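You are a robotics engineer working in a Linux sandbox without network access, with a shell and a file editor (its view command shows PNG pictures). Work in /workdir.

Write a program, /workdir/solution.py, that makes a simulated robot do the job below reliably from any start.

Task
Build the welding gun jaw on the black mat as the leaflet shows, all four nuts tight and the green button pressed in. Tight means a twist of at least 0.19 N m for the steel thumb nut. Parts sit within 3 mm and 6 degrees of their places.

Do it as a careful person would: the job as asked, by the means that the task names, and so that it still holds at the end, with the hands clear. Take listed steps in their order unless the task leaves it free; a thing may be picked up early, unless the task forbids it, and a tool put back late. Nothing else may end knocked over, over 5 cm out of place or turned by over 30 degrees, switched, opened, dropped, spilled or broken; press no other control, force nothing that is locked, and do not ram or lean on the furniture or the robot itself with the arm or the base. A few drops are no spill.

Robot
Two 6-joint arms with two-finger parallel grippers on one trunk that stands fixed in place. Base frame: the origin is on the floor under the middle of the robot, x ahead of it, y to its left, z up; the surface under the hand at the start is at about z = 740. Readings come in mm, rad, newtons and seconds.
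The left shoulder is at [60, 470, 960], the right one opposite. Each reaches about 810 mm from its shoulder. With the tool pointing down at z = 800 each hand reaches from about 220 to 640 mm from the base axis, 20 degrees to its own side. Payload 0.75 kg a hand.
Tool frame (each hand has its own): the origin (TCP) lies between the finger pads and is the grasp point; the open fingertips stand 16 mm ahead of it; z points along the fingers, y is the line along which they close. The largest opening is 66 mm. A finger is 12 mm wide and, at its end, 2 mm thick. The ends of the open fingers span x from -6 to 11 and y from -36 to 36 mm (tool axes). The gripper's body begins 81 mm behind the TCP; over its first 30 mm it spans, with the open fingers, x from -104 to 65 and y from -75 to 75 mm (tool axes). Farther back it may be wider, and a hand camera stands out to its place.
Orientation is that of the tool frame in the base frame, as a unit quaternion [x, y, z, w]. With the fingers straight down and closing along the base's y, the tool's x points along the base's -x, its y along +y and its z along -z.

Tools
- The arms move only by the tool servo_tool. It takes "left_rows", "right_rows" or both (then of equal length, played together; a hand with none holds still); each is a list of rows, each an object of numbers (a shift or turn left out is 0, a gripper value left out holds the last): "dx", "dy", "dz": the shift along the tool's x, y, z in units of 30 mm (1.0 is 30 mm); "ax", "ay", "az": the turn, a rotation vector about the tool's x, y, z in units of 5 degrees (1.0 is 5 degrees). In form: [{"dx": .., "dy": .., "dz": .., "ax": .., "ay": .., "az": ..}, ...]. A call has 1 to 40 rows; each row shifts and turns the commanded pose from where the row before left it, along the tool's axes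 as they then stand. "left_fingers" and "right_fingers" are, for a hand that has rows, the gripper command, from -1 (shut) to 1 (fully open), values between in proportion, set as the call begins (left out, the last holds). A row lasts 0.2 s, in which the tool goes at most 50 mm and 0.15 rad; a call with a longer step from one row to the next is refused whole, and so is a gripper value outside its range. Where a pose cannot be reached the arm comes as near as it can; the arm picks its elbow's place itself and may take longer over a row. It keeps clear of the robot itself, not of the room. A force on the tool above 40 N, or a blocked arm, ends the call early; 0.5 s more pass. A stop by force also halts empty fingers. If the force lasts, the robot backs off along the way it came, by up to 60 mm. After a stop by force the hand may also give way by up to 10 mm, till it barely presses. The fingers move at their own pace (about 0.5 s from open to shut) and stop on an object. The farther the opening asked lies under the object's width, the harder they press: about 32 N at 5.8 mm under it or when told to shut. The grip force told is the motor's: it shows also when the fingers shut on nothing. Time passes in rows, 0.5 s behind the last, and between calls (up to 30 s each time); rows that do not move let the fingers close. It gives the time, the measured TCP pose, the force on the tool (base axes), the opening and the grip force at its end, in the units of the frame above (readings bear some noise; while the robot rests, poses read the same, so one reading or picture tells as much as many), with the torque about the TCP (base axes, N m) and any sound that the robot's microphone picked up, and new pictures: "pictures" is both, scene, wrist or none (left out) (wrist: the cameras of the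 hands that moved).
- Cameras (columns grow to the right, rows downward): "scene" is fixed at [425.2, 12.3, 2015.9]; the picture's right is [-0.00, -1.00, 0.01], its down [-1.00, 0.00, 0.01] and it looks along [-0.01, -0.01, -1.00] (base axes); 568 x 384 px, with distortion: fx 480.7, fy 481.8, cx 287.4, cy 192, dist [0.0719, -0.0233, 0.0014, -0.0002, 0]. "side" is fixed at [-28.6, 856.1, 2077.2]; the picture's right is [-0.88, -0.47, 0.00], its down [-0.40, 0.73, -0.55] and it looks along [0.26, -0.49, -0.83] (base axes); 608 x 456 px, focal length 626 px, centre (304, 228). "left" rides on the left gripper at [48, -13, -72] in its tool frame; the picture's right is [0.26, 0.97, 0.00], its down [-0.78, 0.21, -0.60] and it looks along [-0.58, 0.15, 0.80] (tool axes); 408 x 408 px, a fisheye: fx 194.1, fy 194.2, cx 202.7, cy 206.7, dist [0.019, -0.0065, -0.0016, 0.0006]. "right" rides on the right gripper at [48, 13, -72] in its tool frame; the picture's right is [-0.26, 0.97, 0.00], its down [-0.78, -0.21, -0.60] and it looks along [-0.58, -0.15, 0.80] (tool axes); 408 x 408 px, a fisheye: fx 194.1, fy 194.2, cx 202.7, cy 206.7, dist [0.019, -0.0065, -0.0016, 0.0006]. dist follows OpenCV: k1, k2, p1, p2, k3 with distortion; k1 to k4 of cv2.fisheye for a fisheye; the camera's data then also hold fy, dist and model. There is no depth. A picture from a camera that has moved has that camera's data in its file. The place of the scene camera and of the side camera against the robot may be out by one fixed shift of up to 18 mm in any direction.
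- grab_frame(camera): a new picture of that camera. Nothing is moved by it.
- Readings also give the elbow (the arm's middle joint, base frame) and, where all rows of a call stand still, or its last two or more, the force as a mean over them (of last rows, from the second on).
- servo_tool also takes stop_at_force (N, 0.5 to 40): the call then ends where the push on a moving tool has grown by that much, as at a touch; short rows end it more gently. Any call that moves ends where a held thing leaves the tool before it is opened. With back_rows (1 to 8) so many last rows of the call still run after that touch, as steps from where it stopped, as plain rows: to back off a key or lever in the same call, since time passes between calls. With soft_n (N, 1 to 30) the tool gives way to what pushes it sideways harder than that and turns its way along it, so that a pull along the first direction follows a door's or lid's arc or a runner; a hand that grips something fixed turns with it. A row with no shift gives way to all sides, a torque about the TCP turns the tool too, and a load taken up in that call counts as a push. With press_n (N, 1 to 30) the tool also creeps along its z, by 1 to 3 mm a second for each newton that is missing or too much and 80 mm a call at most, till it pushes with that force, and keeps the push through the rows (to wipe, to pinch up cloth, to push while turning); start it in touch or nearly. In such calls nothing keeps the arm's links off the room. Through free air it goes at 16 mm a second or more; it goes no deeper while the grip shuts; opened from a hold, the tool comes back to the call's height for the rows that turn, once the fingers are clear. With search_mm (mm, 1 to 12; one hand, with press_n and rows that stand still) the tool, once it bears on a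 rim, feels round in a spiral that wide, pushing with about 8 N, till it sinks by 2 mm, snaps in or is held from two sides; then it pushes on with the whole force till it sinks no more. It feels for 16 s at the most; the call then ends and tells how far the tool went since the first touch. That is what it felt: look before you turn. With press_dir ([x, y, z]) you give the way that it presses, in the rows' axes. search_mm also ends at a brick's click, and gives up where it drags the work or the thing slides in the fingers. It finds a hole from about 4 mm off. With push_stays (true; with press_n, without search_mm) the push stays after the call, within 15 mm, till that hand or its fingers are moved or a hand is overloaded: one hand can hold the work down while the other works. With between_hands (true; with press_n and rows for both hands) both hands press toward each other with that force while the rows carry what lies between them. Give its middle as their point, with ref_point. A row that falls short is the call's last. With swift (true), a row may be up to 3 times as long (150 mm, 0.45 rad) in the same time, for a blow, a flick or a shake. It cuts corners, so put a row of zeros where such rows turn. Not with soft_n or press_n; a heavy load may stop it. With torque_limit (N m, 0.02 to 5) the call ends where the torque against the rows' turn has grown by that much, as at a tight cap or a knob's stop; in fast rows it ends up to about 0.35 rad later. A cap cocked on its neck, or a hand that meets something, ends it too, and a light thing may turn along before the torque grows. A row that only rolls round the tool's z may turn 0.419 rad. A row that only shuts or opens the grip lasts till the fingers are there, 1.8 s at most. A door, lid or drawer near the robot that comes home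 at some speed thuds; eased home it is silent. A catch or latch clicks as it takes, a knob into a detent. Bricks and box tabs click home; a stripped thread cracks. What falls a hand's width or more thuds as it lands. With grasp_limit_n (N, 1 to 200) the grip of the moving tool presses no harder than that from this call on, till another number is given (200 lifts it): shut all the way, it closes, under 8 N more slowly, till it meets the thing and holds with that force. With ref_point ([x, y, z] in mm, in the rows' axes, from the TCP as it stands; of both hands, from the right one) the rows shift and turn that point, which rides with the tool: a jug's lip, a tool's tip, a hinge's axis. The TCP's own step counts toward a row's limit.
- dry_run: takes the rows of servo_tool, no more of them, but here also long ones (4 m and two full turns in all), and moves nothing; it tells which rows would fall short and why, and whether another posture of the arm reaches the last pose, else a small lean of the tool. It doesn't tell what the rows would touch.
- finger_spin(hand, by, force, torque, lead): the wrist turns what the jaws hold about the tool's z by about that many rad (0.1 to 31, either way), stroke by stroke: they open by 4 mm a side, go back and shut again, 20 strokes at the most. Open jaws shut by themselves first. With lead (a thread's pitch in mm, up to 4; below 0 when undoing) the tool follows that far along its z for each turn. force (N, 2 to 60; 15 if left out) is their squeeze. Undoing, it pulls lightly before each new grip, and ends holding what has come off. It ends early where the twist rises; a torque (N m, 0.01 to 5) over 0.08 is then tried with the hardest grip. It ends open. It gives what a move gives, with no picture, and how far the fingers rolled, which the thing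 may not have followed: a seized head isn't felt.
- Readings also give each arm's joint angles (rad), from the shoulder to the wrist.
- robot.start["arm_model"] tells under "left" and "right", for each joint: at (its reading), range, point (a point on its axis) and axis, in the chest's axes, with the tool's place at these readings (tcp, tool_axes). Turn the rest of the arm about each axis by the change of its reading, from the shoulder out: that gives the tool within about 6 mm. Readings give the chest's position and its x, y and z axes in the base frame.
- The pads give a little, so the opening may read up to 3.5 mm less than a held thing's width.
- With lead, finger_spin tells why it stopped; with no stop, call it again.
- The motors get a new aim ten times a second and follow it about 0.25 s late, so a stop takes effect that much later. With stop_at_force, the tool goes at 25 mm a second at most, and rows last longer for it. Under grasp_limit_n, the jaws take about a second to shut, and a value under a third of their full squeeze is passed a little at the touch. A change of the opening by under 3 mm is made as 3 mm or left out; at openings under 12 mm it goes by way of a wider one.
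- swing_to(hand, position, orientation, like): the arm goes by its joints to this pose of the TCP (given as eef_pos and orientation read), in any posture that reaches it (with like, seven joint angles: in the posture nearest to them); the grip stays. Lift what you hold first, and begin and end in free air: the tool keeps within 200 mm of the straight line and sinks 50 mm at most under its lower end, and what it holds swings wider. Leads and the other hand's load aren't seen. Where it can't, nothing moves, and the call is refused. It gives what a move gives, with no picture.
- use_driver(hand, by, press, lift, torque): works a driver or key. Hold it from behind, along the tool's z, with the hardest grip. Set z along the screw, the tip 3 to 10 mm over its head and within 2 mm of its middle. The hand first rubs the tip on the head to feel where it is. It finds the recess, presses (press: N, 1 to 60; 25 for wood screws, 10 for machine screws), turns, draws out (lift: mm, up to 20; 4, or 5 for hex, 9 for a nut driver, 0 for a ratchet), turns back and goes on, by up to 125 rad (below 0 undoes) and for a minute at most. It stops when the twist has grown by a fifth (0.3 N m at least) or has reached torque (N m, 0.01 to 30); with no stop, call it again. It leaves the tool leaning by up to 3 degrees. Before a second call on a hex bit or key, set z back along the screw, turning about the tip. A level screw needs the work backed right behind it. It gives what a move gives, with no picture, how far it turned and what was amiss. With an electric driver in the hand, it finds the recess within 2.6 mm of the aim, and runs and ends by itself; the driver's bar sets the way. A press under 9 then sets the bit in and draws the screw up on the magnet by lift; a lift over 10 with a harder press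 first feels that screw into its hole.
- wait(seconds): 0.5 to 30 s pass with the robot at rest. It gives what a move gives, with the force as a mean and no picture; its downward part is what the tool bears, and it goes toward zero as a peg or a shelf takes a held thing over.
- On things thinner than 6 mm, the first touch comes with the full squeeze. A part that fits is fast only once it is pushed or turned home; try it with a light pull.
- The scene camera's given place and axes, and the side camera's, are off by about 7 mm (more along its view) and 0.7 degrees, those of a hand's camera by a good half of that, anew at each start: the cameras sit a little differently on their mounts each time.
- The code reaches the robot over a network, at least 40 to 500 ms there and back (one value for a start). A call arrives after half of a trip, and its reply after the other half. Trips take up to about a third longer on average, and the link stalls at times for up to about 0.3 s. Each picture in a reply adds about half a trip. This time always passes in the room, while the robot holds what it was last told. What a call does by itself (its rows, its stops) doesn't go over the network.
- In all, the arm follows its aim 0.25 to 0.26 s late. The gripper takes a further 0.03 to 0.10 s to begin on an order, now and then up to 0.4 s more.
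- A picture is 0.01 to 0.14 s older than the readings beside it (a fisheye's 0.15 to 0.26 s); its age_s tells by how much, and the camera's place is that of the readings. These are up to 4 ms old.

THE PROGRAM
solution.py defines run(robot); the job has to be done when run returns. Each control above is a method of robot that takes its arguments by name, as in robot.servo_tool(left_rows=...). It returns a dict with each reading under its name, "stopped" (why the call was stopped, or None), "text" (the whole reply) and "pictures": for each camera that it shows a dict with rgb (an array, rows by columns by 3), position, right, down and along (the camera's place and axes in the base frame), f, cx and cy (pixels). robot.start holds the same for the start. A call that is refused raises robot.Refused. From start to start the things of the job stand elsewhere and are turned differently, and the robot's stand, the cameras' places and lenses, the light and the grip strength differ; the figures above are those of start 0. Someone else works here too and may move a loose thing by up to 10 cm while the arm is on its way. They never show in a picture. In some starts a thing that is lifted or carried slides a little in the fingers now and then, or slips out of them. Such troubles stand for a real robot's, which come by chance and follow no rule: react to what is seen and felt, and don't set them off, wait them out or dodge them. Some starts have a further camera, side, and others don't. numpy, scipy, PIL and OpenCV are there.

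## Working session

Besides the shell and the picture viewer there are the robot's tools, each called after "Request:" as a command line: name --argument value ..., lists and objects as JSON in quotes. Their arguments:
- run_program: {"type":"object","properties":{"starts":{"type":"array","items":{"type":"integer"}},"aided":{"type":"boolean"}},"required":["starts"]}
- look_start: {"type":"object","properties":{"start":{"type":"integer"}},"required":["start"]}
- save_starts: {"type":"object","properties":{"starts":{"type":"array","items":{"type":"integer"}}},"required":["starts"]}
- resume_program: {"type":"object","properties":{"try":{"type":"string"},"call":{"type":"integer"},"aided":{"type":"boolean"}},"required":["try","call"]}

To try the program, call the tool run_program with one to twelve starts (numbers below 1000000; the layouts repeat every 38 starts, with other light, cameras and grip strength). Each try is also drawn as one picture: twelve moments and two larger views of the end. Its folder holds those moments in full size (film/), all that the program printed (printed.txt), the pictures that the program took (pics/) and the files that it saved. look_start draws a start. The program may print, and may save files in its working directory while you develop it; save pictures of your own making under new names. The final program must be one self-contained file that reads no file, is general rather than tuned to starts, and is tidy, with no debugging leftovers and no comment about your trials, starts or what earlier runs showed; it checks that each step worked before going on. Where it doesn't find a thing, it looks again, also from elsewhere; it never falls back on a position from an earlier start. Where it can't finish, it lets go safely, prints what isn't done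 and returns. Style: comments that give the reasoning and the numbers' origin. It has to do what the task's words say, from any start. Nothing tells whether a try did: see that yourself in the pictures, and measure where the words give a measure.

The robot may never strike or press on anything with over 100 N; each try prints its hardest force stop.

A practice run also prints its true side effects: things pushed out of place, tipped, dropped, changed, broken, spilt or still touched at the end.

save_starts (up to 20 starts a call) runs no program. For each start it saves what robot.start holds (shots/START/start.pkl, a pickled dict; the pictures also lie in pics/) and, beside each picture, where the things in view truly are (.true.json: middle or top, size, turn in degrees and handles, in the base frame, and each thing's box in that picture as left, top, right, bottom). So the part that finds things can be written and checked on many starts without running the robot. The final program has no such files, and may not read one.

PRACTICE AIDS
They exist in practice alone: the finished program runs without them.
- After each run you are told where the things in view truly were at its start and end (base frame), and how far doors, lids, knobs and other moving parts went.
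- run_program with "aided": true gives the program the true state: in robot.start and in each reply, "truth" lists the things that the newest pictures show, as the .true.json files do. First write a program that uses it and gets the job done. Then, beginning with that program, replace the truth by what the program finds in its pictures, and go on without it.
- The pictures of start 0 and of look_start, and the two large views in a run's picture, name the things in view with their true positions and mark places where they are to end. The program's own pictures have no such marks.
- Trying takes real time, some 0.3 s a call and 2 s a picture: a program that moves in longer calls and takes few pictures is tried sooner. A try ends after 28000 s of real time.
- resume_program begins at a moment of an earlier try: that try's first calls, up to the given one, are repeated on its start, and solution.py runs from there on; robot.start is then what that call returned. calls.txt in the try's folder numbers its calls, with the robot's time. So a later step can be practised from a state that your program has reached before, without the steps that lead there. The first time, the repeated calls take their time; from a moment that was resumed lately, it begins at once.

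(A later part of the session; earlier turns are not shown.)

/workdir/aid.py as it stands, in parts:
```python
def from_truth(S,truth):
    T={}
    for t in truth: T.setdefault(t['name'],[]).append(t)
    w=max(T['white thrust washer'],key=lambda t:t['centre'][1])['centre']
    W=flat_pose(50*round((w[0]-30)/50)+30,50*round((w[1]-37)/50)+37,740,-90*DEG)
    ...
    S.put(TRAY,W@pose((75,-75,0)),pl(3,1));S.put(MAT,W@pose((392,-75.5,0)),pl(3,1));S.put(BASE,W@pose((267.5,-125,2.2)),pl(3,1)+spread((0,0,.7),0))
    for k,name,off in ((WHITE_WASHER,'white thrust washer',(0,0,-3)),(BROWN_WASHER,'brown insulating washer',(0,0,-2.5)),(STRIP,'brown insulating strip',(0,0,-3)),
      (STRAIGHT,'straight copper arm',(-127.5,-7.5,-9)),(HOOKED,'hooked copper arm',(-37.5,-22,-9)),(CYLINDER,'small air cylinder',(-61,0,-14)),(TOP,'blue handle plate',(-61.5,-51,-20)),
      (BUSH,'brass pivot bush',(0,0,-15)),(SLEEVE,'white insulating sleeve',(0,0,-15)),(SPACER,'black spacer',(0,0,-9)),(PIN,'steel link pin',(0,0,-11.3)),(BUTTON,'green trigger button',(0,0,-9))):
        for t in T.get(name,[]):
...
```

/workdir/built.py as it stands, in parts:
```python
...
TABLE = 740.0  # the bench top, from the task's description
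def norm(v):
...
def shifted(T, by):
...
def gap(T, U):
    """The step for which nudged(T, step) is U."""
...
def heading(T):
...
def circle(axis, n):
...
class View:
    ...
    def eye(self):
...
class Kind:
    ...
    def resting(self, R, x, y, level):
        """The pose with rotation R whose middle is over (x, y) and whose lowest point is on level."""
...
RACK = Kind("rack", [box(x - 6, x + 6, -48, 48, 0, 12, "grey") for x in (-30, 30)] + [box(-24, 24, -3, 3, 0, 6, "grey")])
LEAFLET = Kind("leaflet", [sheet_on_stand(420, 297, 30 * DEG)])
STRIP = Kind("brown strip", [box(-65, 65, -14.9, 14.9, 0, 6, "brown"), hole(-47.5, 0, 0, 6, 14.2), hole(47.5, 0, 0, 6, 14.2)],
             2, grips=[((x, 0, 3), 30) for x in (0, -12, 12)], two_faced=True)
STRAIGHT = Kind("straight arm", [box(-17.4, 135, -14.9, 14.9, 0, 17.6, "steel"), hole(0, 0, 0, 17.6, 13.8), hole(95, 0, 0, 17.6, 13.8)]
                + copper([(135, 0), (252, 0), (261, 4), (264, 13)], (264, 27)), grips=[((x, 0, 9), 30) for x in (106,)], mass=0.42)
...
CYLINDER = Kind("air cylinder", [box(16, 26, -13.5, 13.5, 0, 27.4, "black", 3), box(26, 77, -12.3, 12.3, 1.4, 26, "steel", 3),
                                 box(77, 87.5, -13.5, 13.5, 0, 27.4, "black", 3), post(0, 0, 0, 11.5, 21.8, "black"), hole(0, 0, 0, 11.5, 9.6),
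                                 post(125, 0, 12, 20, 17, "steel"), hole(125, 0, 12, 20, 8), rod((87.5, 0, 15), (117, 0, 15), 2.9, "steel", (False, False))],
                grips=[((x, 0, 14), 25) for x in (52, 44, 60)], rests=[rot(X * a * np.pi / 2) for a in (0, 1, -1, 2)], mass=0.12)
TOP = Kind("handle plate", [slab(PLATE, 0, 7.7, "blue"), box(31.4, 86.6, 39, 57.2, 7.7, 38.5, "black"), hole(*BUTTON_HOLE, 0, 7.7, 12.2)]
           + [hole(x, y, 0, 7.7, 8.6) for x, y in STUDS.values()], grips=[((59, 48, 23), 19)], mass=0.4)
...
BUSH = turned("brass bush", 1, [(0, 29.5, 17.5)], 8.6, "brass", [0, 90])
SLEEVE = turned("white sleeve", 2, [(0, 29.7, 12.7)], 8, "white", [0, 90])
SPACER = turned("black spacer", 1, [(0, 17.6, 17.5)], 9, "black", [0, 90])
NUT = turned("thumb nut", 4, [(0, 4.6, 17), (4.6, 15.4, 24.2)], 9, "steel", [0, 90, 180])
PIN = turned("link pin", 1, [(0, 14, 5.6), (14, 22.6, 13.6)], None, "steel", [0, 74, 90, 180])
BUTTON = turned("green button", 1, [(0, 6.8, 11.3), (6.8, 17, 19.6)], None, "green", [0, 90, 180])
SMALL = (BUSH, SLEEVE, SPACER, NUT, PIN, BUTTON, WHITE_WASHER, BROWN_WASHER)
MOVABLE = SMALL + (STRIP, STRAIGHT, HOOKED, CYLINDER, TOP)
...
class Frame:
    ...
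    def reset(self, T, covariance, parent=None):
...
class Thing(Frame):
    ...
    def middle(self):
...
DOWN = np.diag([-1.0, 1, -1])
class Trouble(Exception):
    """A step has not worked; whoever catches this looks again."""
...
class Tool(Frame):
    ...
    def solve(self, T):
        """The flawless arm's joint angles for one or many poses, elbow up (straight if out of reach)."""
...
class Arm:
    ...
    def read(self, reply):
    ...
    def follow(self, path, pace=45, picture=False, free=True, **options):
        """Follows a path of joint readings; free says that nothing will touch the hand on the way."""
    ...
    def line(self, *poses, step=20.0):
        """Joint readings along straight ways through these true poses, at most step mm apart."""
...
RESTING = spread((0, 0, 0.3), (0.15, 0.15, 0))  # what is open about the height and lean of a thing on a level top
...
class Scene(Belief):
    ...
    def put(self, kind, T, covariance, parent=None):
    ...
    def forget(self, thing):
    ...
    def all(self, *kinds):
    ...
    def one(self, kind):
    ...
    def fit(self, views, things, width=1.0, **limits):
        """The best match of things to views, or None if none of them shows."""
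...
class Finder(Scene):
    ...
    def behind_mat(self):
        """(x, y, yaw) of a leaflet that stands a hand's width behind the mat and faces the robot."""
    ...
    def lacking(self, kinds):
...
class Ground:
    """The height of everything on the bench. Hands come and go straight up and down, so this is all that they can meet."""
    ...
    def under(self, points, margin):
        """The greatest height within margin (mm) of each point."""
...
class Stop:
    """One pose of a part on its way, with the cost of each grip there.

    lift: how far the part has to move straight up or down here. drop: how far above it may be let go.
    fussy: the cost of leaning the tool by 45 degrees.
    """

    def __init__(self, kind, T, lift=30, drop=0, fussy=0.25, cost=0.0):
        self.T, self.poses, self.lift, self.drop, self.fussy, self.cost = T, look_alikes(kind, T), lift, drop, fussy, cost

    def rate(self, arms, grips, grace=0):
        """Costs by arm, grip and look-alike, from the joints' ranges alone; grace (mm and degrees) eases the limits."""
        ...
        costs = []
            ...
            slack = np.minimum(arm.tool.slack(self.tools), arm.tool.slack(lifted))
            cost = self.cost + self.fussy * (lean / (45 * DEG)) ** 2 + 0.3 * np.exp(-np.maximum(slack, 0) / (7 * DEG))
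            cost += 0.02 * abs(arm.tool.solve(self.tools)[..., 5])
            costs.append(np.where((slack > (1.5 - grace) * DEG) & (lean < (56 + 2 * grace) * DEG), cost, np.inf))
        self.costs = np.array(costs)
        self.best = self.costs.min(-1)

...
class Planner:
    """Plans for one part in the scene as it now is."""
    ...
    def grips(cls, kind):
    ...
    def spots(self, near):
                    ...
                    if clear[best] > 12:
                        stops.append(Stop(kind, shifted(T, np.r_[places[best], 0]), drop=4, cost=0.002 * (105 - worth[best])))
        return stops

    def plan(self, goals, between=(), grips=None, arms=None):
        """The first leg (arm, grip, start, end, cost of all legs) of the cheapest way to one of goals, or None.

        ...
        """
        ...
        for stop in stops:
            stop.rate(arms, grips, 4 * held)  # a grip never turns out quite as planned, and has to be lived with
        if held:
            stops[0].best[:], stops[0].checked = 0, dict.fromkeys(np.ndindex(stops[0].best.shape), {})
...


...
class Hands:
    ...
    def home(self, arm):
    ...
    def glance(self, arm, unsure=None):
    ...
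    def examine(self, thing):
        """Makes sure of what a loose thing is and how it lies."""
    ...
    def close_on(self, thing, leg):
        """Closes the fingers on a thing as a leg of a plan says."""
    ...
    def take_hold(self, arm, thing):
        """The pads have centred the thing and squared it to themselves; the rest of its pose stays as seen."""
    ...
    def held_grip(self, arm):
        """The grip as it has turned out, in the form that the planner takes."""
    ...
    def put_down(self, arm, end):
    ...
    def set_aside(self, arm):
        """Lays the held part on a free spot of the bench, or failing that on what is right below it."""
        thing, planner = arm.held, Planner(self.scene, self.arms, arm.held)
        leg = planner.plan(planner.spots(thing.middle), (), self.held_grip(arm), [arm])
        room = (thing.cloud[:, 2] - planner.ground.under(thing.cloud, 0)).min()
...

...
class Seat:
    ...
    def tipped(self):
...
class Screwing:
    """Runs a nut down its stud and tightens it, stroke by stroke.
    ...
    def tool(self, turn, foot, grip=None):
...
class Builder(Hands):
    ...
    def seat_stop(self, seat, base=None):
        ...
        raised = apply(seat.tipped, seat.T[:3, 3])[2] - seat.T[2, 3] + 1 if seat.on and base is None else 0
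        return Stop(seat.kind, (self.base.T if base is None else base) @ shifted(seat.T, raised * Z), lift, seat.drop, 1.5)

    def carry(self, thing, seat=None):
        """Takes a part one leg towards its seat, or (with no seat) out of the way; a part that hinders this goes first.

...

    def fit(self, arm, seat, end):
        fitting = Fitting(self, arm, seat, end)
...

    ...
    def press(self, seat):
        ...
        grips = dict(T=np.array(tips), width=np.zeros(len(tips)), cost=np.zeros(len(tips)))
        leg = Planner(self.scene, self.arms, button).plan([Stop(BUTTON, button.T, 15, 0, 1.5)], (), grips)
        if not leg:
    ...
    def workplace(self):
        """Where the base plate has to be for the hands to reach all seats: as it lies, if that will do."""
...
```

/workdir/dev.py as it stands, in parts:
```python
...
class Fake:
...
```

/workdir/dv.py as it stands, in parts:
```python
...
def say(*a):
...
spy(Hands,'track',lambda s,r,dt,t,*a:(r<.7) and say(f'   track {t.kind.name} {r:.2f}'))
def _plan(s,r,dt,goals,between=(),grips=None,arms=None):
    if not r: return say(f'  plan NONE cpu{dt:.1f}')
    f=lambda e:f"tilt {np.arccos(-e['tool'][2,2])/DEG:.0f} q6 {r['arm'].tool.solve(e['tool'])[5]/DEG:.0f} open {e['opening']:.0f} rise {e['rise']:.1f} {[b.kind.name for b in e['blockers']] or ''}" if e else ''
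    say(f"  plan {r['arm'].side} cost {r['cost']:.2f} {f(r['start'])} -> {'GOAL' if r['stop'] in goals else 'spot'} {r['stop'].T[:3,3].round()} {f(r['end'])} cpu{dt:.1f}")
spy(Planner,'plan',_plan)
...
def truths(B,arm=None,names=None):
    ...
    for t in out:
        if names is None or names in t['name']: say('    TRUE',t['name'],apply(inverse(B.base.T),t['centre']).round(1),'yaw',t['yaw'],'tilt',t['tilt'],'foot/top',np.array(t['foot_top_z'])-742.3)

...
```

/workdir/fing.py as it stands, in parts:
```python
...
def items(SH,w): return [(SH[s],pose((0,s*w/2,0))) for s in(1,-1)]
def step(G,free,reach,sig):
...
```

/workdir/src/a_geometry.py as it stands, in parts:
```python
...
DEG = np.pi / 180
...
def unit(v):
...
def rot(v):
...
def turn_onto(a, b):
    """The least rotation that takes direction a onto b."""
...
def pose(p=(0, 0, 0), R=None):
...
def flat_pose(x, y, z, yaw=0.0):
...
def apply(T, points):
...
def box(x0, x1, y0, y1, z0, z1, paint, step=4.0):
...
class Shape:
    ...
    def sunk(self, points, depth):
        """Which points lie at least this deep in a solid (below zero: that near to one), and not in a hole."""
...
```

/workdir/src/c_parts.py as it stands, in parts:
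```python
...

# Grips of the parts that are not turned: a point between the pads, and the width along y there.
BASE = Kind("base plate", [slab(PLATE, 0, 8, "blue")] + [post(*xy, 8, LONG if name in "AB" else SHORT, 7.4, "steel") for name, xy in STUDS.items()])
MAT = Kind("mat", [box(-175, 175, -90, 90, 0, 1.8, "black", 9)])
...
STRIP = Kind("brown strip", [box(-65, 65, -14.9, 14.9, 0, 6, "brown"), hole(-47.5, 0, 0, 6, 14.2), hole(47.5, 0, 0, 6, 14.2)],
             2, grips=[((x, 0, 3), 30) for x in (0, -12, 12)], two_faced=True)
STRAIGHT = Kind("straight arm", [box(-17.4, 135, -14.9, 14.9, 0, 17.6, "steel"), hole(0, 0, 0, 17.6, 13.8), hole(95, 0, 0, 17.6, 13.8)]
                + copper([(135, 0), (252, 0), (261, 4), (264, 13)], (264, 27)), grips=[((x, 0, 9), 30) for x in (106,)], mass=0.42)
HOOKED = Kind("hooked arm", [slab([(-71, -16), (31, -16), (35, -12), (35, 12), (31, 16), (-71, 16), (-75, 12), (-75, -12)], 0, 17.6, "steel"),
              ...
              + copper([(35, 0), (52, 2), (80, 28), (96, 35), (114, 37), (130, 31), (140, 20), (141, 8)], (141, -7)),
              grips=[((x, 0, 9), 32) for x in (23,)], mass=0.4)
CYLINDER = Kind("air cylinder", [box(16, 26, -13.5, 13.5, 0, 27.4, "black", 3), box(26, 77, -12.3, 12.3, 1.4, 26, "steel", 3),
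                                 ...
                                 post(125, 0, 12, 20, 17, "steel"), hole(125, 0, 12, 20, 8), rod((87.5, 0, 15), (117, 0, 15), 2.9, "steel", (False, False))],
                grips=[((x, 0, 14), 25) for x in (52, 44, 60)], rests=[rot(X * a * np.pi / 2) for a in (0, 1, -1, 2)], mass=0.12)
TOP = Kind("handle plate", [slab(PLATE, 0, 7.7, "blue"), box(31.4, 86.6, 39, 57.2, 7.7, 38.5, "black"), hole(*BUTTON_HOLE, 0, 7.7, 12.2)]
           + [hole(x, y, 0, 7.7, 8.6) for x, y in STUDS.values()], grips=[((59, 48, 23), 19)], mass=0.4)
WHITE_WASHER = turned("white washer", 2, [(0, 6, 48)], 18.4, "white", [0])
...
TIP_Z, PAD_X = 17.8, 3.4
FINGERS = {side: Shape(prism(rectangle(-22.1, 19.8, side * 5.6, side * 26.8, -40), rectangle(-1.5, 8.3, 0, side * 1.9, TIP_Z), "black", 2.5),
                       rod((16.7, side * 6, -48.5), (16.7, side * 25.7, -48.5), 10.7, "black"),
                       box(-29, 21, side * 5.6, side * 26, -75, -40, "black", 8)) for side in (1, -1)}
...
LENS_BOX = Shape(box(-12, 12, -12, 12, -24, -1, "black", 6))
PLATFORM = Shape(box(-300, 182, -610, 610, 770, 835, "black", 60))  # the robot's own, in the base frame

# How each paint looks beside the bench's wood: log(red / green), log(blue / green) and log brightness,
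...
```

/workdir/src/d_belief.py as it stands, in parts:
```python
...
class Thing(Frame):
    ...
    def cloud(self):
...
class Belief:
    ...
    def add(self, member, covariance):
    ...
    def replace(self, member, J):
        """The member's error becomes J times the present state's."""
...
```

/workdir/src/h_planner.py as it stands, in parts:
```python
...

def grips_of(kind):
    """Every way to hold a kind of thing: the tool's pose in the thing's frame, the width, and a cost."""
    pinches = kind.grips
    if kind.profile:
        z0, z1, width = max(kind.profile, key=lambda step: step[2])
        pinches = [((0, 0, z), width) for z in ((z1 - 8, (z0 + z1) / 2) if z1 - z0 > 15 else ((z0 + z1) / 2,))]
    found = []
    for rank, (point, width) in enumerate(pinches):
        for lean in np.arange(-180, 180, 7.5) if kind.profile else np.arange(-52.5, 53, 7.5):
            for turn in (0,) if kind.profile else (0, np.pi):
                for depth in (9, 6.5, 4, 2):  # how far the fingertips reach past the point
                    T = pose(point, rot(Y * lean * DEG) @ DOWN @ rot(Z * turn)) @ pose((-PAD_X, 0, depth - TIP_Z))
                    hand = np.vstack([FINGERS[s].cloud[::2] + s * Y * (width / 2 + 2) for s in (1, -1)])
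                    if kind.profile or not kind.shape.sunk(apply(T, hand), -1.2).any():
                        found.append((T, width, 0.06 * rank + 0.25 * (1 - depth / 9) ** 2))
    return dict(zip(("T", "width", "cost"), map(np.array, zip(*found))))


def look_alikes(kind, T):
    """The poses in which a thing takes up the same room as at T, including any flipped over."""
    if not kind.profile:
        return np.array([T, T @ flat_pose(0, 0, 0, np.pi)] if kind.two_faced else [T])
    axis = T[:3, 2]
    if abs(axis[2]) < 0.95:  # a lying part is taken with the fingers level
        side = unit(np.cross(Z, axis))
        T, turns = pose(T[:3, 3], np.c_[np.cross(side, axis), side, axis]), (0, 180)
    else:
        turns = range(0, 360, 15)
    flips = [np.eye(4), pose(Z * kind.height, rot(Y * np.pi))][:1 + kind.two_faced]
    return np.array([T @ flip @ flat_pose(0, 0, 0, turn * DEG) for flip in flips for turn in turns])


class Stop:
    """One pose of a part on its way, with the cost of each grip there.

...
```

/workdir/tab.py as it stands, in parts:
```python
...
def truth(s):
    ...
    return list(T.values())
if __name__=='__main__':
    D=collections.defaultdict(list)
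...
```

```bash
cd /workdir; python3 - <<'E'
def sub(p,a,b,n=1):
    s=open(p).read();assert s.count(a)>=1,(p,a);open(p,'w').write(s.replace(a,b) if n==0 else s.replace(a,b,n))
p='src/c_parts.py'
sub(p,'''PLATFORM = Shape(box(-300, 182, -610, 610, 770, 835, "black", 60))  # the robot's own, in the base frame
''','''# The robot's own platform and its arms' feet in the base frame, as far out as dry_run keeps the hands from them.
PLATFORM = Shape(box(-300, 168, -610, 610, 770, 834, "black", 60), *(box(-50, 168, y - 175, y + 175, 834, 850, "black", 60) for y in (-470, 470)))
''')
sub(p,'''# Grips of the parts that are not turned: a point between the pads, and the width along y there.
''','''# Grips of the parts that are not turned: a point between the pads, the width there, the axis along which the
# pads close, and a cost. One that costs 1 or more is off the centre of mass, and only good for shifting the part.
''')
sub(p,"grips=[((x, 0, 3), 30) for x in (0, -12, 12)]","grips=[((x, 0, 3), 30, Y, abs(x) / 150) for x in (0, -12, 12)]")
sub(p,"grips=[((x, 0, 9), 30) for x in (106,)]","grips=[((106, 0, 9), 30, Y, 0), ((80, 0, 9), 30, Y, 1), ((126, 0, 9), 30, Y, 1)]")
sub(p,"grips=[((x, 0, 9), 32) for x in (23,)]","grips=[((23, 0, 9), 32, Y, 0), ((0, 31, 3), 22, X, 1)]")
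sub(p,"grips=[((x, 0, 14), 25) for x in (52, 44, 60)]","grips=[((x, 0, 14), 25, Y, abs(x - 52) / 100) for x in (52, 44, 60)]")
sub(p,"grips=[((59, 48, 23), 19)]","grips=[((59, 48, 23), 19, Y, 0), ((59, 48, 23), 55.5, X, 0.4)]")
p='src/h_planner.py'
s=open(p).read();a=s.index("def grips_of(kind):");b=s.index("class Stop:")
s=s[:a]+'''def grips_of(kind):
    """Every way to hold a kind of thing: the tool's pose in the thing's frame, the width, and a cost."""
    pinches = kind.grips
    if kind.profile:
        z0, z1, width = max(kind.profile, key=lambda step: step[2])
        pinches = [((0, 0, z), width, Y, 0.06 * rank) for rank, z in enumerate((z1 - 8, (z0 + z1) / 2) if z1 - z0 > 15 else ((z0 + z1) / 2,))]
    sides = [R for R in kind.rests if not kind.profile and abs(R[0, 0]) > 0.99]  # the cylinder may lie on any of its four
    found = []
    for (point, width, across, cost), R in itertools.product(pinches, sides or [np.eye(3)]):
        for lean in np.arange(-180, 180, 7.5) if kind.profile else np.arange(-52.5, 53, 7.5):
            for turn in (0,) if kind.profile else (0, np.pi):
                for depth in (9, 6.5, 4, 2, 0.7):  # how far the fingertips reach past the point
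                    T = pose(point, R.T @ turn_onto(Y, across) @ rot(Y * lean * DEG) @ DOWN @ rot(Z * turn)) @ pose((-PAD_X, 0, depth - TIP_Z))
                    hand = np.vstack([FINGERS[s].cloud[::2] + s * Y * (width / 2 + 2) for s in (1, -1)])
                    if kind.profile or not kind.shape.sunk(apply(T, hand), -1.2).any():
                        found.append((T, width, cost + 0.25 * (1 - depth / 9) ** 2 + 0.2 * (depth < 1)))
    return dict(zip(("T", "width", "cost"), map(np.array, zip(*found))))


def look_alikes(kind, T):
    """The poses in which a thing takes up the same room as at T, including any flipped over."""
    if not kind.profile:
        return np.array([T, T @ flat_pose(0, 0, 0, np.pi)] if kind.two_faced else [T])
    axis = T[:3, 2]
    if abs(axis[2]) < 0.95:  # a lying part is taken with the fingers level, or nearly
        side = unit(np.cross(Z, axis))
        T, turns = pose(T[:3, 3], np.c_[np.cross(side, axis), side, axis]), np.add.outer((0, 180), (0, 12, -12, 24, -24)).ravel()
    else:
        turns = range(0, 360, 15)
    flips = [np.eye(4), pose(Z * kind.height, rot(Y * np.pi))][:1 + kind.two_faced]
    return np.array([T @ flip @ flat_pose(0, 0, 0, turn * DEG) for flip in flips for turn in turns])


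'''+s[b:]
open(p,'w').write(s)
E
grep -n "def turn_onto" -A8 src/a_geometry.py; cat src/d_belief.py | sed -n 1,223p
```

```text
44:def turn_onto(a, b):
45-    """The least rotation that takes direction a onto b."""
46-    axis = np.cross(a, b)
47-    if norm(axis) < 1e-9:
48-        axis = np.cross(a, X if abs(unit(a)[0]) < 0.9 else Y)
49-    return rot(unit(axis) * angle_between(a, b))
50-
51-
52-def pose(p=(0, 0, 0), R=None):


# ----------------------------------------------------------------------------------------------
# What is known: one Kalman filter over the arms' errors, the cameras' mounts and all things' poses
# ----------------------------------------------------------------------------------------------
def spread(mm, degrees):
    """Covariance of a pose from standard deviations (one number or three each)."""
    return np.diag(np.r_[np.broadcast_to(mm, 3), np.broadcast_to(degrees, 3) * DEG] ** 2)


def carry(lever):
    """Takes a small shift and turn at one point of a body to the point lever away."""
    M = np.eye(6)
    M[:3, 3:] = -cross_matrix(lever)
    return M


def both(R):
    return np.kron(np.eye(2), R)


class Frame:
    """An uncertain pose, given in a parent frame or in the base frame."""

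    def __init__(self, belief, T, covariance, parent=None):
        self.belief, self.local, self.parent = belief, T, parent
        belief.add(self, covariance)

    @property
    def T(self):
        return self.local if self.parent is None else self.parent.T @ self.local

    def absorb(self, step):
        self.local = nudged(self.local, step)

    def slopes(self):
        """Shift and turn of this frame in the base frame for a step in the filter's state."""
        if self.parent is None:
            J = np.zeros((6, len(self.belief.P)))
            J[:, self.slot] = np.eye(6)
            return J
        outer = self.parent.T
        J = carry(outer[:3, :3] @ self.local[:3, 3]) @ self.parent.slopes()
        J[:, self.slot] += both(outer[:3, :3])
        return J

    def slopes_against(self, other):
        return self.slopes() - carry(self.T[:3, 3] - other.T[:3, 3]) @ other.slopes()

    def hang_on(self, parent):
        """From now on this frame moves with parent (None: it stays where it is)."""
        T = self.T
        J = self.slopes() if parent is None else both(parent.T[:3, :3].T) @ self.slopes_against(parent)
        self.belief.replace(self, J)
        self.local, self.parent = T if parent is None else inverse(parent.T) @ T, parent

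    def loosen(self, covariance):
        self.belief.P[self.slot, self.slot] += covariance

    def reset(self, T, covariance, parent=None):
        self.belief.replace(self, np.zeros((6, len(self.belief.P))))
        self.local, self.parent = T, parent
        self.loosen(covariance)


class Thing(Frame):
    def __init__(self, belief, kind, T, covariance, parent=None):
        super().__init__(belief, T, covariance, parent)
        self.kind, self.shape = kind, kind.shape
        self.sure = True  # its pose is good enough to steady a picture by
        self.built = False

    @property
    def middle(self):
        return apply(self.T, self.shape.middle)

    @property
    def cloud(self):
        return apply(self.T, self.shape.cloud)

    def wobble(self, mm, degrees):
        """A covariance for this thing; a turned part's spin about its own axis never shows, so it gets none."""
        keep = np.eye(6)
        if self.kind.profile:
            keep[3:, 3:] -= np.outer(self.local[:3, 2], self.local[:3, 2])
        return keep @ spread(mm, degrees) @ keep


class Belief:
    def __init__(self):
        self.P = np.zeros((0, 0))
        self.members = []
        self.random = np.random.default_rng(0)

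    def add(self, member, covariance):
        n = len(self.P)
        member.slot, member.prior = slice(n, n + len(covariance)), covariance
        self.P = np.pad(self.P, (0, len(covariance)))
        self.P[member.slot, member.slot] = covariance
        self.members.append(member)

    def remove(self, member):
        self.members.remove(member)
        keep = np.delete(np.arange(len(self.P)), member.slot)
        self.P, n = self.P[np.ix_(keep, keep)], 0
        for other in self.members:
            size = other.slot.stop - other.slot.start
            other.slot, n = slice(n, n + size), n + size

    def replace(self, member, J):
        """The member's error becomes J times the present state's."""
        rows = J @ self.P
        rows[:, member.slot] = rows @ J.T
        self.P[member.slot], self.P[:, member.slot] = rows, rows.T

    def absorb(self, step):
        for member in self.members:
            member.absorb(step[member.slot])

    def observe(self, J, miss, sigma):
        """A direct measurement: J times the state's error equals miss, give or take sigma."""
        PJ = self.P @ J.T
        gain = np.linalg.solve(J @ PJ + np.diag(np.broadcast_to(sigma, len(J)) ** 2), PJ.T).T
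        self.P -= gain @ PJ.T
        self.absorb(gain @ miss)

    def snapshot(self, frame):
        """A new frame that keeps frame's present pose, and still gains from all that is learned later."""
        copy = Frame(self, np.eye(4), np.zeros((6, 6)), frame)
        copy.hang_on(None)
        return copy


class Match:
    """Fits the lines of some things to the edges in some pictures; keep() then teaches the filter.

    sightings: (view, thing, lines) triples. The unknowns are the shift and turn of each thing
    against each view, with the covariance that the filter gives them.
    """
    FLOOR = spread(0.12, 0.12)  # what lens and model errors leave open, however many edges agree

    def __init__(self, belief, sightings):
        self.belief, self.sightings = belief, sightings
        self.A = np.vstack([thing.slopes_against(view.frame) for view, thing, _ in sightings])
        self.C = self.A @ belief.P @ self.A.T
        self.steps = np.zeros(len(self.A))
        self.lay()

    def lay(self):
        """Projects the lines as the present steps have them."""
        self.laid = []
        for (view, thing, lines), step in zip(self.sightings, self.steps.reshape(-1, 6)):
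            R, origin = rot(step[3:]), thing.T[:3, 3]
            arms = (lines["points"] - origin) @ R.T
            at, normals, g = view.across(origin + step[:3] + arms, lines["tangents"] @ R.T)
            # Points closer than 3 px see the same pixels; inner edges are fainter than outlines.
            weights = np.minimum(1, norm(g)) * np.where(lines["outline"], 1, 0.7)
            self.laid.append((view, at, normals, np.c_[g, np.cross(arms, g)], weights))

    def search(self, width=1.0):
        """Random search through all that the covariance allows, narrowing round the best draws."""
        values, vectors = np.linalg.eigh(self.C * width ** 2)
        L = vectors * np.sqrt(np.maximum(values, 0))
        G = np.vstack([J @ L[6 * k:6 * k + 6] for k, (*_, J, _) in enumerate(self.laid)])
        _, sizes, basis = np.linalg.svd(G / np.sqrt(len(G)), full_matrices=False)
        basis = basis[sizes > 0.25][:12]
        if not len(basis) or norm(sizes) < 0.7:
            return
        G, reach = G @ basis.T, int(np.clip(3 * norm(sizes) + 3, 6, 36))
        pick = self.belief.random.permutation(len(G))[:500]
        offsets, clarity, weights = (np.concatenate(c)[pick] for c in zip(*(
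            (*view.edges_near(at, normals, reach, 7), w) for view, at, normals, _, w in self.laid)))
        G, grid = G[pick].astype(np.float32), np.arange(-2 * reach, 2 * reach + 1, dtype=np.float32) / 2
        elite = np.zeros((1, len(basis)))
        blurs = np.geomspace(np.clip(norm(sizes) / 3, 1, 3), 0.8, 5)
        for blur, count, jitter in zip(blurs, (2500, 900, 700, 500, 400), (1, 0.3, 0.15, 0.08, 0.04)):
            merit = (clarity[..., None] * np.exp(-0.5 * ((offsets[..., None] - grid) / blur) ** 2)).max(1)
            merit = (merit - merit.mean(1, keepdims=True)) * weights[:, None]
            draws = elite[np.arange(count) % len(elite)] + self.belief.random.normal(size=(count, len(basis))) * np.minimum(
                1, jitter * sizes[0] / sizes[:len(basis)]) ** 0.5 * jitter ** 0.5
            draws[:len(elite)] = elite
            cells = np.clip(np.rint(2 * draws.astype(np.float32) @ G.T).astype(np.int32) + 2 * reach, 0, 4 * reach)
            scores = merit[np.arange(len(G)), cells].sum(1) - 0.6 * (draws ** 2).sum(1)
            elite = draws[np.argsort(-scores)[:int(4 + 16 * jitter)]]
        self.steps = L @ basis.T @ elite[0]
        self.lay()

    def refine(self, blurs=(1.6, 1.2, 0.8, 0.6)):
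        """Gauss-Newton steps on the nearest clear edges, those far off counting less and less."""
        size = len(self.C)
        for blur in blurs:
            self.H, self.b, self.support = np.zeros((size, size)), np.zeros(size), []
            for k, (view, at, normals, J, weights) in enumerate(self.laid):
                offsets, clarity = view.edges_near(at, normals, 4, 3)
                best = (clarity * np.exp(-0.125 * (offsets / blur) ** 2)).argmax(1)[:, None]
                miss, clarity = (np.take_along_axis(a, best, 1)[:, 0] for a in (offsets, clarity))
                w = weights * clarity / (1 + (miss / blur) ** 2) ** 2 / 0.6 ** 2
                cell = slice(6 * k, 6 * k + 6)
                H, b = J.T @ (J * w[:, None]), J.T @ (w * (miss + J @ self.steps[cell]))
                soften = np.linalg.inv(np.eye(6) + H @ self.FLOOR)
                self.H[cell, cell], self.b[cell] = soften @ H, soften @ b
                self.support.append((weights @ (clarity * (abs(miss) < 1.2)), weights.sum()))
            self.pull = np.linalg.solve(np.eye(size) + self.H @ self.C, self.b)
            self.steps = self.C @ self.pull
            self.lay()
        return self

    def share(self, thing=None):
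        """The share of the lines (of one thing) that have a clear edge on them."""
        found, total = np.sum([s for s, (_, t, _) in zip(self.support, self.sightings) if thing in (None, t)], 0)
        return found / (total + 1e-9)

    def surprise(self):
        """How many standard deviations the fit lies from what was believed."""
        return np.sqrt(max(self.pull @ self.steps, 0))

    def keep(self):
        PA = self.belief.P @ self.A.T
        P = self.belief.P - PA @ np.linalg.solve(np.eye(len(self.C)) + self.H @ self.C, self.H) @ PA.T
        self.belief.P = (P + P.T) / 2
        self.belief.absorb(PA @ self.pull)
        for view, thing, _ in self.sightings:
            view.used.add(thing)
```

```bash
cd /workdir; cat > ed.py <<'E'
def sub(p,a,b,n=1):
    p=p if '/' in p or p.endswith('.py') else __import__('glob').glob(f'/workdir/src/{p}_*.py')[0]
    s=open(p).read();assert s.count(a)>=1,(p,a);assert n==0 or s.count(a)==1,('many',p,a);open(p,'w').write(s.replace(a,b))
def between(p,a,b,new):
    p=p if '/' in p or p.endswith('.py') else __import__('glob').glob(f'/workdir/src/{p}_*.py')[0]
    s=open(p).read();i=s.index(a);j=s.index(b,i) if b else len(s);open(p,'w').write(s[:i]+new+s[j:])
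E
python3 - <<'E'
from ed import *
sub('h','''    fussy: the cost of leaning the tool by 45 degrees.
    """

    def __init__(self, kind, T, lift=30, drop=0, fussy=0.25, cost=0.0):
        self.T, self.poses, self.lift, self.drop, self.fussy, self.cost = T, look_alikes(kind, T), lift, drop, fussy, cost
''','''    fussy: the part is to be fitted here, which wants a firm grip and an upright tool.
    """

    def __init__(self, kind, T, lift=30, drop=0, fussy=False, cost=0.0):
        self.T, self.poses, self.lift, self.drop, self.fussy, self.cost = T, look_alikes(kind, T), lift, drop, fussy, cost
''')
sub('h','''            cost = self.cost + self.fussy * (lean / (45 * DEG)) ** 2 + 0.3 * np.exp(-np.maximum(slack, 0) / (7 * DEG))
            cost += 0.02 * abs(arm.tool.solve(self.tools)[..., 5])
            costs.append(np.where((slack > (1.5 - grace) * DEG) & (lean < (56 + 2 * grace) * DEG), cost, np.inf))
''','''            cost = self.cost + (1.5 if self.fussy else 0.25) * (lean / (45 * DEG)) ** 2 + 0.3 * np.exp(-np.maximum(slack, 0) / (7 * DEG))
            cost += 0.02 * abs(arm.tool.solve(self.tools)[..., 5])
            cost[self.fussy & (grips["cost"] >= 1)] = np.inf
            costs.append(np.where((slack > (1.5 - grace) * DEG) & (lean < (56 + 2 * grace) * DEG), cost, np.inf))
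''')
sub('h',"drop=4, cost=0.002","cost=0.002")
sub('h','''    def plan(self, goals, between=(), grips=None, arms=None):''','''    def plan(self, goals, between=(), grips=None, arms=None, grace=0):''')
sub('h','''            stop.rate(arms, grips, 4 * held)  # a grip never turns out quite as planned, and has to be lived with
''','''            stop.rate(arms, grips, grace)
''')
sub('i',"self.held_grip(arm), [arm])","self.held_grip(arm), [arm], 4)")
sub('j',"lift, seat.drop, 1.5)","lift, seat.drop, True)")
sub('j',"15, 0, 1.5)], (), grips)","15, 0, True)], (), grips, grace=2)")
between('j',"    def carry(self, thing, seat=None):","    def fit(self, arm, seat, end):",'''    def next_leg(self, thing, seat):
        """A leg that takes a part towards its seat, or (with no seat) out of the way; or else a part that has to go first.

        Parts go by way of the bench where they have to be turned over or change hands.
        """
        planner = Planner(self.scene, self.arms, thing)
        goals = [self.seat_stop(seat)] if seat else planner.spots(thing.middle)
        riders = [] if thing.kind in SMALL else planner.riders(thing.T) + planner.riders(goals[0].T)
        if riders:
            return None, riders[0]
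        spots = []
        for grace in (0, 1.5, 3):
            leg = planner.plan(goals, spots, grace=grace)
            if seat and not spots and (not leg or leg["cost"] > 2.3):
                spots = planner.spots((thing.middle + self.base.middle) / 2)
                leg = planner.plan(goals, spots, grace=grace)
            if leg:
                blockers = leg["start"]["blockers"] | leg["end"]["blockers"] if seat else ()
                return leg, min(blockers, key=lambda other: norm(other.middle - thing.middle), default=None)
        raise Trouble(f"there is no way to move the {thing.kind.name}")

    def carry(self, thing, seat=None):
        """Picks a part up and takes it one leg on."""
        self.examine(thing)
        leg, hindrance = self.next_leg(thing, seat)
        if hindrance:
            return self.carry(hindrance)
        arm, last = leg["arm"], leg["stop"].fussy
        self.close_on(thing, leg)
        self.take_hold(arm, thing)
        arm.follow(arm.line(shifted(arm.T, 35 * Z)), 15, picture=True, free=False)
        self.glance(arm)
        # A grip never turns out quite as planned, and has to be lived with.
        onward = Planner(self.scene, self.arms, thing).plan([self.seat_stop(seat) if last else leg["stop"]], (), self.held_grip(arm), [arm], 4)
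        if not onward:
            self.set_aside(arm)
        elif last:
            self.fit(arm, seat, onward["end"])
        else:
            self.put_down(arm, onward["end"])

''')
sub('dv.py',"def _plan(s,r,dt,goals,between=(),grips=None,arms=None):","def _plan(s,r,dt,goals,between=(),grips=None,arms=None,grace=0):")
sub('dv.py','''say(f"  plan {r['arm'].side} cost''','''say(f"  plan {r['arm'].side} g{grace} cost''')
E
cat > sim.py <<'E'
"""offline planning test on the true layouts: python3 sim.py seed layouts.."""
from dev import *
import tab,built
exec(open('aid.py').read())
F=Fake(0)
NAME={BUSH:'brass pivot bush',SLEEVE:'white insulating sleeve',SPACER:'black spacer',PIN:'steel link pin',BUTTON:'green trigger button'}
def make(s,seed):
    rng=np.random.default_rng(seed*100+s);B=Builder(F);S=B.scene;T=tab.truth(s);from_truth(S,T)
    base=B.base.T;x0=base[0,3]-205;y0=base[1,3]
    S.bench=np.array([(max(x0,165),y0-700,740),(x0+640,y0-700,740),(x0+640,y0+560,740),(max(x0,165),y0+560,740)],float)
    x,y,yaw=S.behind_mat();S.put(LEAFLET,flat_pose(x,y,TABLE,yaw),RESTING)
    st=S.all(STRIP)
    if len(st)==2: S.put(RACK,flat_pose(*(st[0].middle+st[1].middle)[:2]/2,740,heading(st[0].T)),RESTING)
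    for t in T:
        if t['tilt']:
            k={v:k for k,v in NAME.items()}.get(t['name']) or {'small air cylinder':CYLINDER,'brown insulating strip':STRIP}[t['name']]
            R=rot(Z*(rng.uniform(0,6.3) if k.profile else t['yaw']*DEG))@(rot(Y*t['tilt']*DEG) if k.profile else np.eye(3))
            S.put(k,k.resting(R,*t['centre'][:2],max(t['foot_top_z'][0],740)),RESTING)
    for k in S.lacking(MOVABLE):
        while 1:
            p=np.array([rng.uniform(x0+20,x0+430),rng.uniform(y0-130,y0+400),740]);G=Ground(S.things)
            pts=p+np.vstack([[0,0,0],13*circle(Z,8)]);h=G.under(pts,0)
            if h.max()-h.min()<1 and h.max()<760 and abs(h.max()-742)>1 and abs(h.max()-750)>1.5 and norm(p[:2]-(60,470))<760: break
        R=k.rests[rng.choice(len(k.rests),p=[.7,.1,.2])] if k is NUT else np.eye(3)
        S.put(k,k.resting(rot(Z*rng.uniform(0,6.3))@R,*p[:2],h.max()),RESTING)
    for t in S.all(*MOVABLE): t.local=shifted(t.local,rng.normal(size=3)*(1,1,.5))
    return B,rng
def play(s,seed,verbose=False):
    B,rng=make(s,seed);S=B.scene;out=[];t0=time.time()
    for i,seat in enumerate(B.seats):
        if seat.kind is STRAIGHT:
            p=B.workplace()
            if p is not None:
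                d=gap(B.base.T,p);ok=Planner(S,B.arms,B.seats[4].thing).plan([Stop(STRIP,p@B.seats[4].thing.local,10,80)])
                out.append(f"slide{d[0]:.0f},{d[1]:.0f},{d[5]/DEG:.0f}{'' if ok else ' **NOSLIDE**'}");home=B.base.T;B.base.local=p
        notes=[]
        for n in range(8):
            thing=min((t for t in S.all(seat.kind) if not t.built),key=lambda t:norm(t.middle-B.base.middle));st=seat
            try:
                while 1:
                    leg,h=B.next_leg(thing,st)
                    if not h: break
                    thing,st=h,None
            except Trouble as e:
                notes.append(f'**NONE {thing.kind.name} {thing.middle.round().astype(int).tolist()} y{heading(thing.T)/DEG:.0f} t{np.arccos(thing.T[2,2])/DEG:.0f}**')
                if verbose: return B,thing,st
                if st is None: S.forget(thing);S.put(thing.kind,thing.kind.resting(np.eye(3),400,650+0*n,740),RESTING);continue
                leg=None;break
            tl=lambda e:np.arccos(-e['tool'][2,2])/DEG
            if leg['stop'].fussy:
                if tl(leg['end'])>32 or leg['stop'].grace: notes.append(f"{leg['arm'].side[0]}{tl(leg['end']):.0f}"+(f"g{leg['stop'].grace}" if leg['stop'].grace else ''))
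                break
            notes.append(('via' if st else 'clear '+thing.kind.name.split()[1])+(f"g{leg['stop'].grace}" if leg['stop'].grace else ''))
            thing.local=shifted(leg['end']['part'],rng.normal(size=3)*(3,3,.5))
        else: notes.append('**ENDLESS**');thing=min((t for t in S.all(seat.kind) if not t.built),key=lambda t:norm(t.middle-B.base.middle))
        seat.place=seat.tipped@seat.T;thing.reset(seat.place,RESTING,B.base);thing.built=True;seat.thing=thing
        if seat.kind is TOP:
            for o in B.seats[5:9]: o.thing.local=o.T
        if seat.kind is NUT:
            try:
                sc=Screwing(B,seat);arc=(sc.turns[0]-sc.turns[-1])/DEG
                if arc<120: notes.append(f'arc{arc:.0f}')
            except Trouble: notes.append('**NOTURN**')
            thing.local=shifted(thing.local,-8*Z)
        if notes: out.append(f"{i}{seat.kind.name.split()[1][:3]}:"+','.join(notes))
    if any(o.startswith('slide') for o in out) and not Planner(S,B.arms,S.one(TOP)).plan([Stop(TOP,home@S.one(TOP).local,10,80)]): out.append('**NOBACK**')
    print(s,B.base.T[:2,3].round().astype(int),' '.join(out),f'{time.time()-t0:.0f}s',flush=True)
if __name__=='__main__':
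    for s in map(int,sys.argv[2:]): play(s,int(sys.argv[1]))
E
python3 -c "import dev"; (timeout 570 python3 sim.py 0 $(seq 0 2 37) > v/o1.txt 2>&1 &  timeout 570 python3 sim.py 0 $(seq 1 2 37) > v/o2.txt 2>&1; wait); cat v/o1.txt v/o2.txt | sort -n
```

```text
0 [489   4] 0bus:l45 3was:l45 4str:r38 slide-16,-66,-12 **NOSLIDE** 6arm:via 7was:via 10spa:l45 11pin:via 15nut:arc97 16nut:l52 17nut:via 18nut:l38,arc30 19but:viag1.5 19s
1 [405  70] 6arm:via 15nut:via 8s
2 [405  70] 1sle:via 2sle:l38 6arm:via 15nut:via,l45 11s
3 [405 170] 4str:via 9cyl:via 12pla:via 17nut:arc97 7s
4 [489 -41] 0bus:via 3was:l45 4str:r38 slide-16,-111,-12 **NOSLIDE** 6arm:via 7was:via 10spa:via 11pin:via 14was:l45 15nut:via,via,r38 16nut:clear nut,via 17nut:via,r38 18nut:via,arc67 19but:via 25s
5 [455 120] 0bus:via,r38 4str:via 6arm:via 8str:via 9cyl:clear buttong3,via 12pla:via 17nut:via,l38,arc82 17s
6 [455 170] 4str:via 8str:via 9cyl:via 12pla:via 15nut:via,via,l38 16nut:via,l38 17nut:l38,arc60 18nut:via,l38 17s
7 [475 184] 4str:via slide-30,15,0 8str:via 9cyl:via 11pin:via 12pla:viag1.5,via 16nut:**NONE thumb nut [679, 40, 747] y108 t180** 17nut:arc52 18nut:l45 15s
8 [405 120] 6arm:via 9cyl:via 17nut:arc105 6s
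9 [449 -77] 0bus:via 3was:l45 4str:r38 slide-56,-147,12 **NOSLIDE** 6arm:via 7was:via 10spa:via 11pin:via 14was:viag1.5 15nut:viag1.5 16nut:via 17nut:via 18nut:via,r38,arc97 19but:via 24s
10 [405  70] 6arm:via 8str:r0g3 16nut:via,via,l38 11s
11 [460 200] 4str:via slide-45,30,0 8str:via 9cyl:via 12pla:**NONE handle plate [631, -265, 759] y171 t0** 16nut:via,l38 17nut:arc75 12s
12 [505 220] 0bus:l38 4str:via 8str:via 9cyl:via 12pla:via 15nut:**NONE thumb nut [672, 91, 748] y39 t0** 16nut:**NONE thumb nut [707, 190, 748] y126 t0** 17nut:arc45 15s
13 [455 220] 2sle:via,l38 4str:via 8str:via 9cyl:via 12pla:via 15nut:via,l38 17nut:arc97 18nut:via,l38 16s
14 [455 170] 4str:via 8str:via 9cyl:via 12pla:via 16nut:via,l38 17nut:via,arc60 11s
15 [455 170] 4str:via 8str:via 9cyl:via 12pla:via 17nut:arc60 18nut:l45 9s
16 [405 220] 4str:via 6arm:**NONE black spacer [229, 423, 749] y45 t0** 8str:via 9cyl:**NONE air cylinder [587, -67, 755] y94 t0** 12pla:via 15nut:via,via,l38 17nut:via,r38 19but:via,l38 25s
17 [455 170] 1sle:via 2sle:l38 4str:via 8str:via 9cyl:via 12pla:via 17nut:arc60 13s
18 [405 120] 9cyl:via 17nut:arc105 18nut:via,via 7s
19 [505 220] 0bus:via,l38 1sle:via 2sle:via 4str:via 8str:via 9cyl:via 10spa:l38 12pla:via 15nut:l38 16nut:via,l38 17nut:arc45 21s
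20 [355 120] 6arm:via 9cyl:via 17nut:arc97 7s
21 [455 120] 1sle:via,l38 4str:via 6arm:via 9cyl:via 11pin:l38 12pla:via 17nut:arc82 19but:via 13s
22 [405 170] 0bus:via,l38 4str:via 6arm:via 9cyl:via 12pla:via 16nut:via,via,l38 17nut:arc97 14s
23 [425 -50] slide-30,-120,0 6arm:via 7was:via 11pin:via 14was:l38 16nut:r38 17nut:via 18nut:arc97 19but:via 15s
24 [425 -50] slide-30,-120,0 6arm:via 7was:via 10spa:r38 11pin:via 14was:via 16nut:via 17nut:via 18nut:arc97 19but:via 17s
25 [405 170] 0bus:via 4str:via 6arm:via 9cyl:via 12pla:via 16nut:l38 17nut:via,l38,arc97 18nut:l38 12s
26 [405 170] 4str:via 9cyl:via 12pla:via 17nut:arc97 18nut:l38 8s
27 [455 170] 0bus:via 1sle:l45 4str:via 8str:via 9cyl:via 12pla:via 15nut:via,l38 17nut:arc60 14s
28 [405 120] 1sle:via 2sle:l38 6arm:via 9cyl:via 17nut:via,l38,arc105 11s
29 [490 -86] 0bus:via 3was:via slide-15,-105,0 6arm:via 7was:via 10spa:**NONE black spacer [686, 105, 748] y-93 t0** 12pla:via 13was:l38 14was:viag1.5 16nut:via 17nut:via 18nut:via,arc82 19but:**NONE green button [679, -99, 748] y174 t0** 22s
30 [405  20] 3was:via 6arm:via 11pin:via 18nut:arc105 9s
31 [489 -76] 2sle:via 3was:via slide-16,-96,-12 6arm:via 7was:via 14was:viag1.5 16nut:**NONE thumb nut [688, 164, 748] y-145 t0** 17nut:via,r38 18nut:via,arc82 19but:via 21s
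32 [455 120] 0bus:l45 4str:r38 6arm:via 9cyl:via 12pla:via 15nut:**NONE thumb nut [665, 74, 748] y54 t0** 16nut:via,l38 17nut:via,r38,arc82 13s
33 [425 -50] 1sle:via,l38 slide-30,-120,0 6arm:via 7was:via 11pin:via 14was:l38 15nut:via 16nut:r38 17nut:via 18nut:arc97 19but:via 20s
34 [449  43] 0bus:via 3was:l45 4str:r38 slide-56,-27,12 6arm:via 7was:l38 9cyl:via 15nut:via,l38 17nut:via,r38,arc75 18nut:via,l45,arc105 19but:l45g1.5 16s
35 [405 170] 4str:via 9cyl:via 12pla:via 15nut:via,l38 17nut:arc97 18nut:via,l38 11s
36 [405  20] 0bus:via 2sle:via,l45 3was:via 6arm:via 11pin:via 15nut:via,r38 16nut:via,r38 18nut:arc105 18s
37 [405 220] 4str:via 8str:via 9cyl:via 10spa:l38 12pla:via 15nut:l52 10s
```

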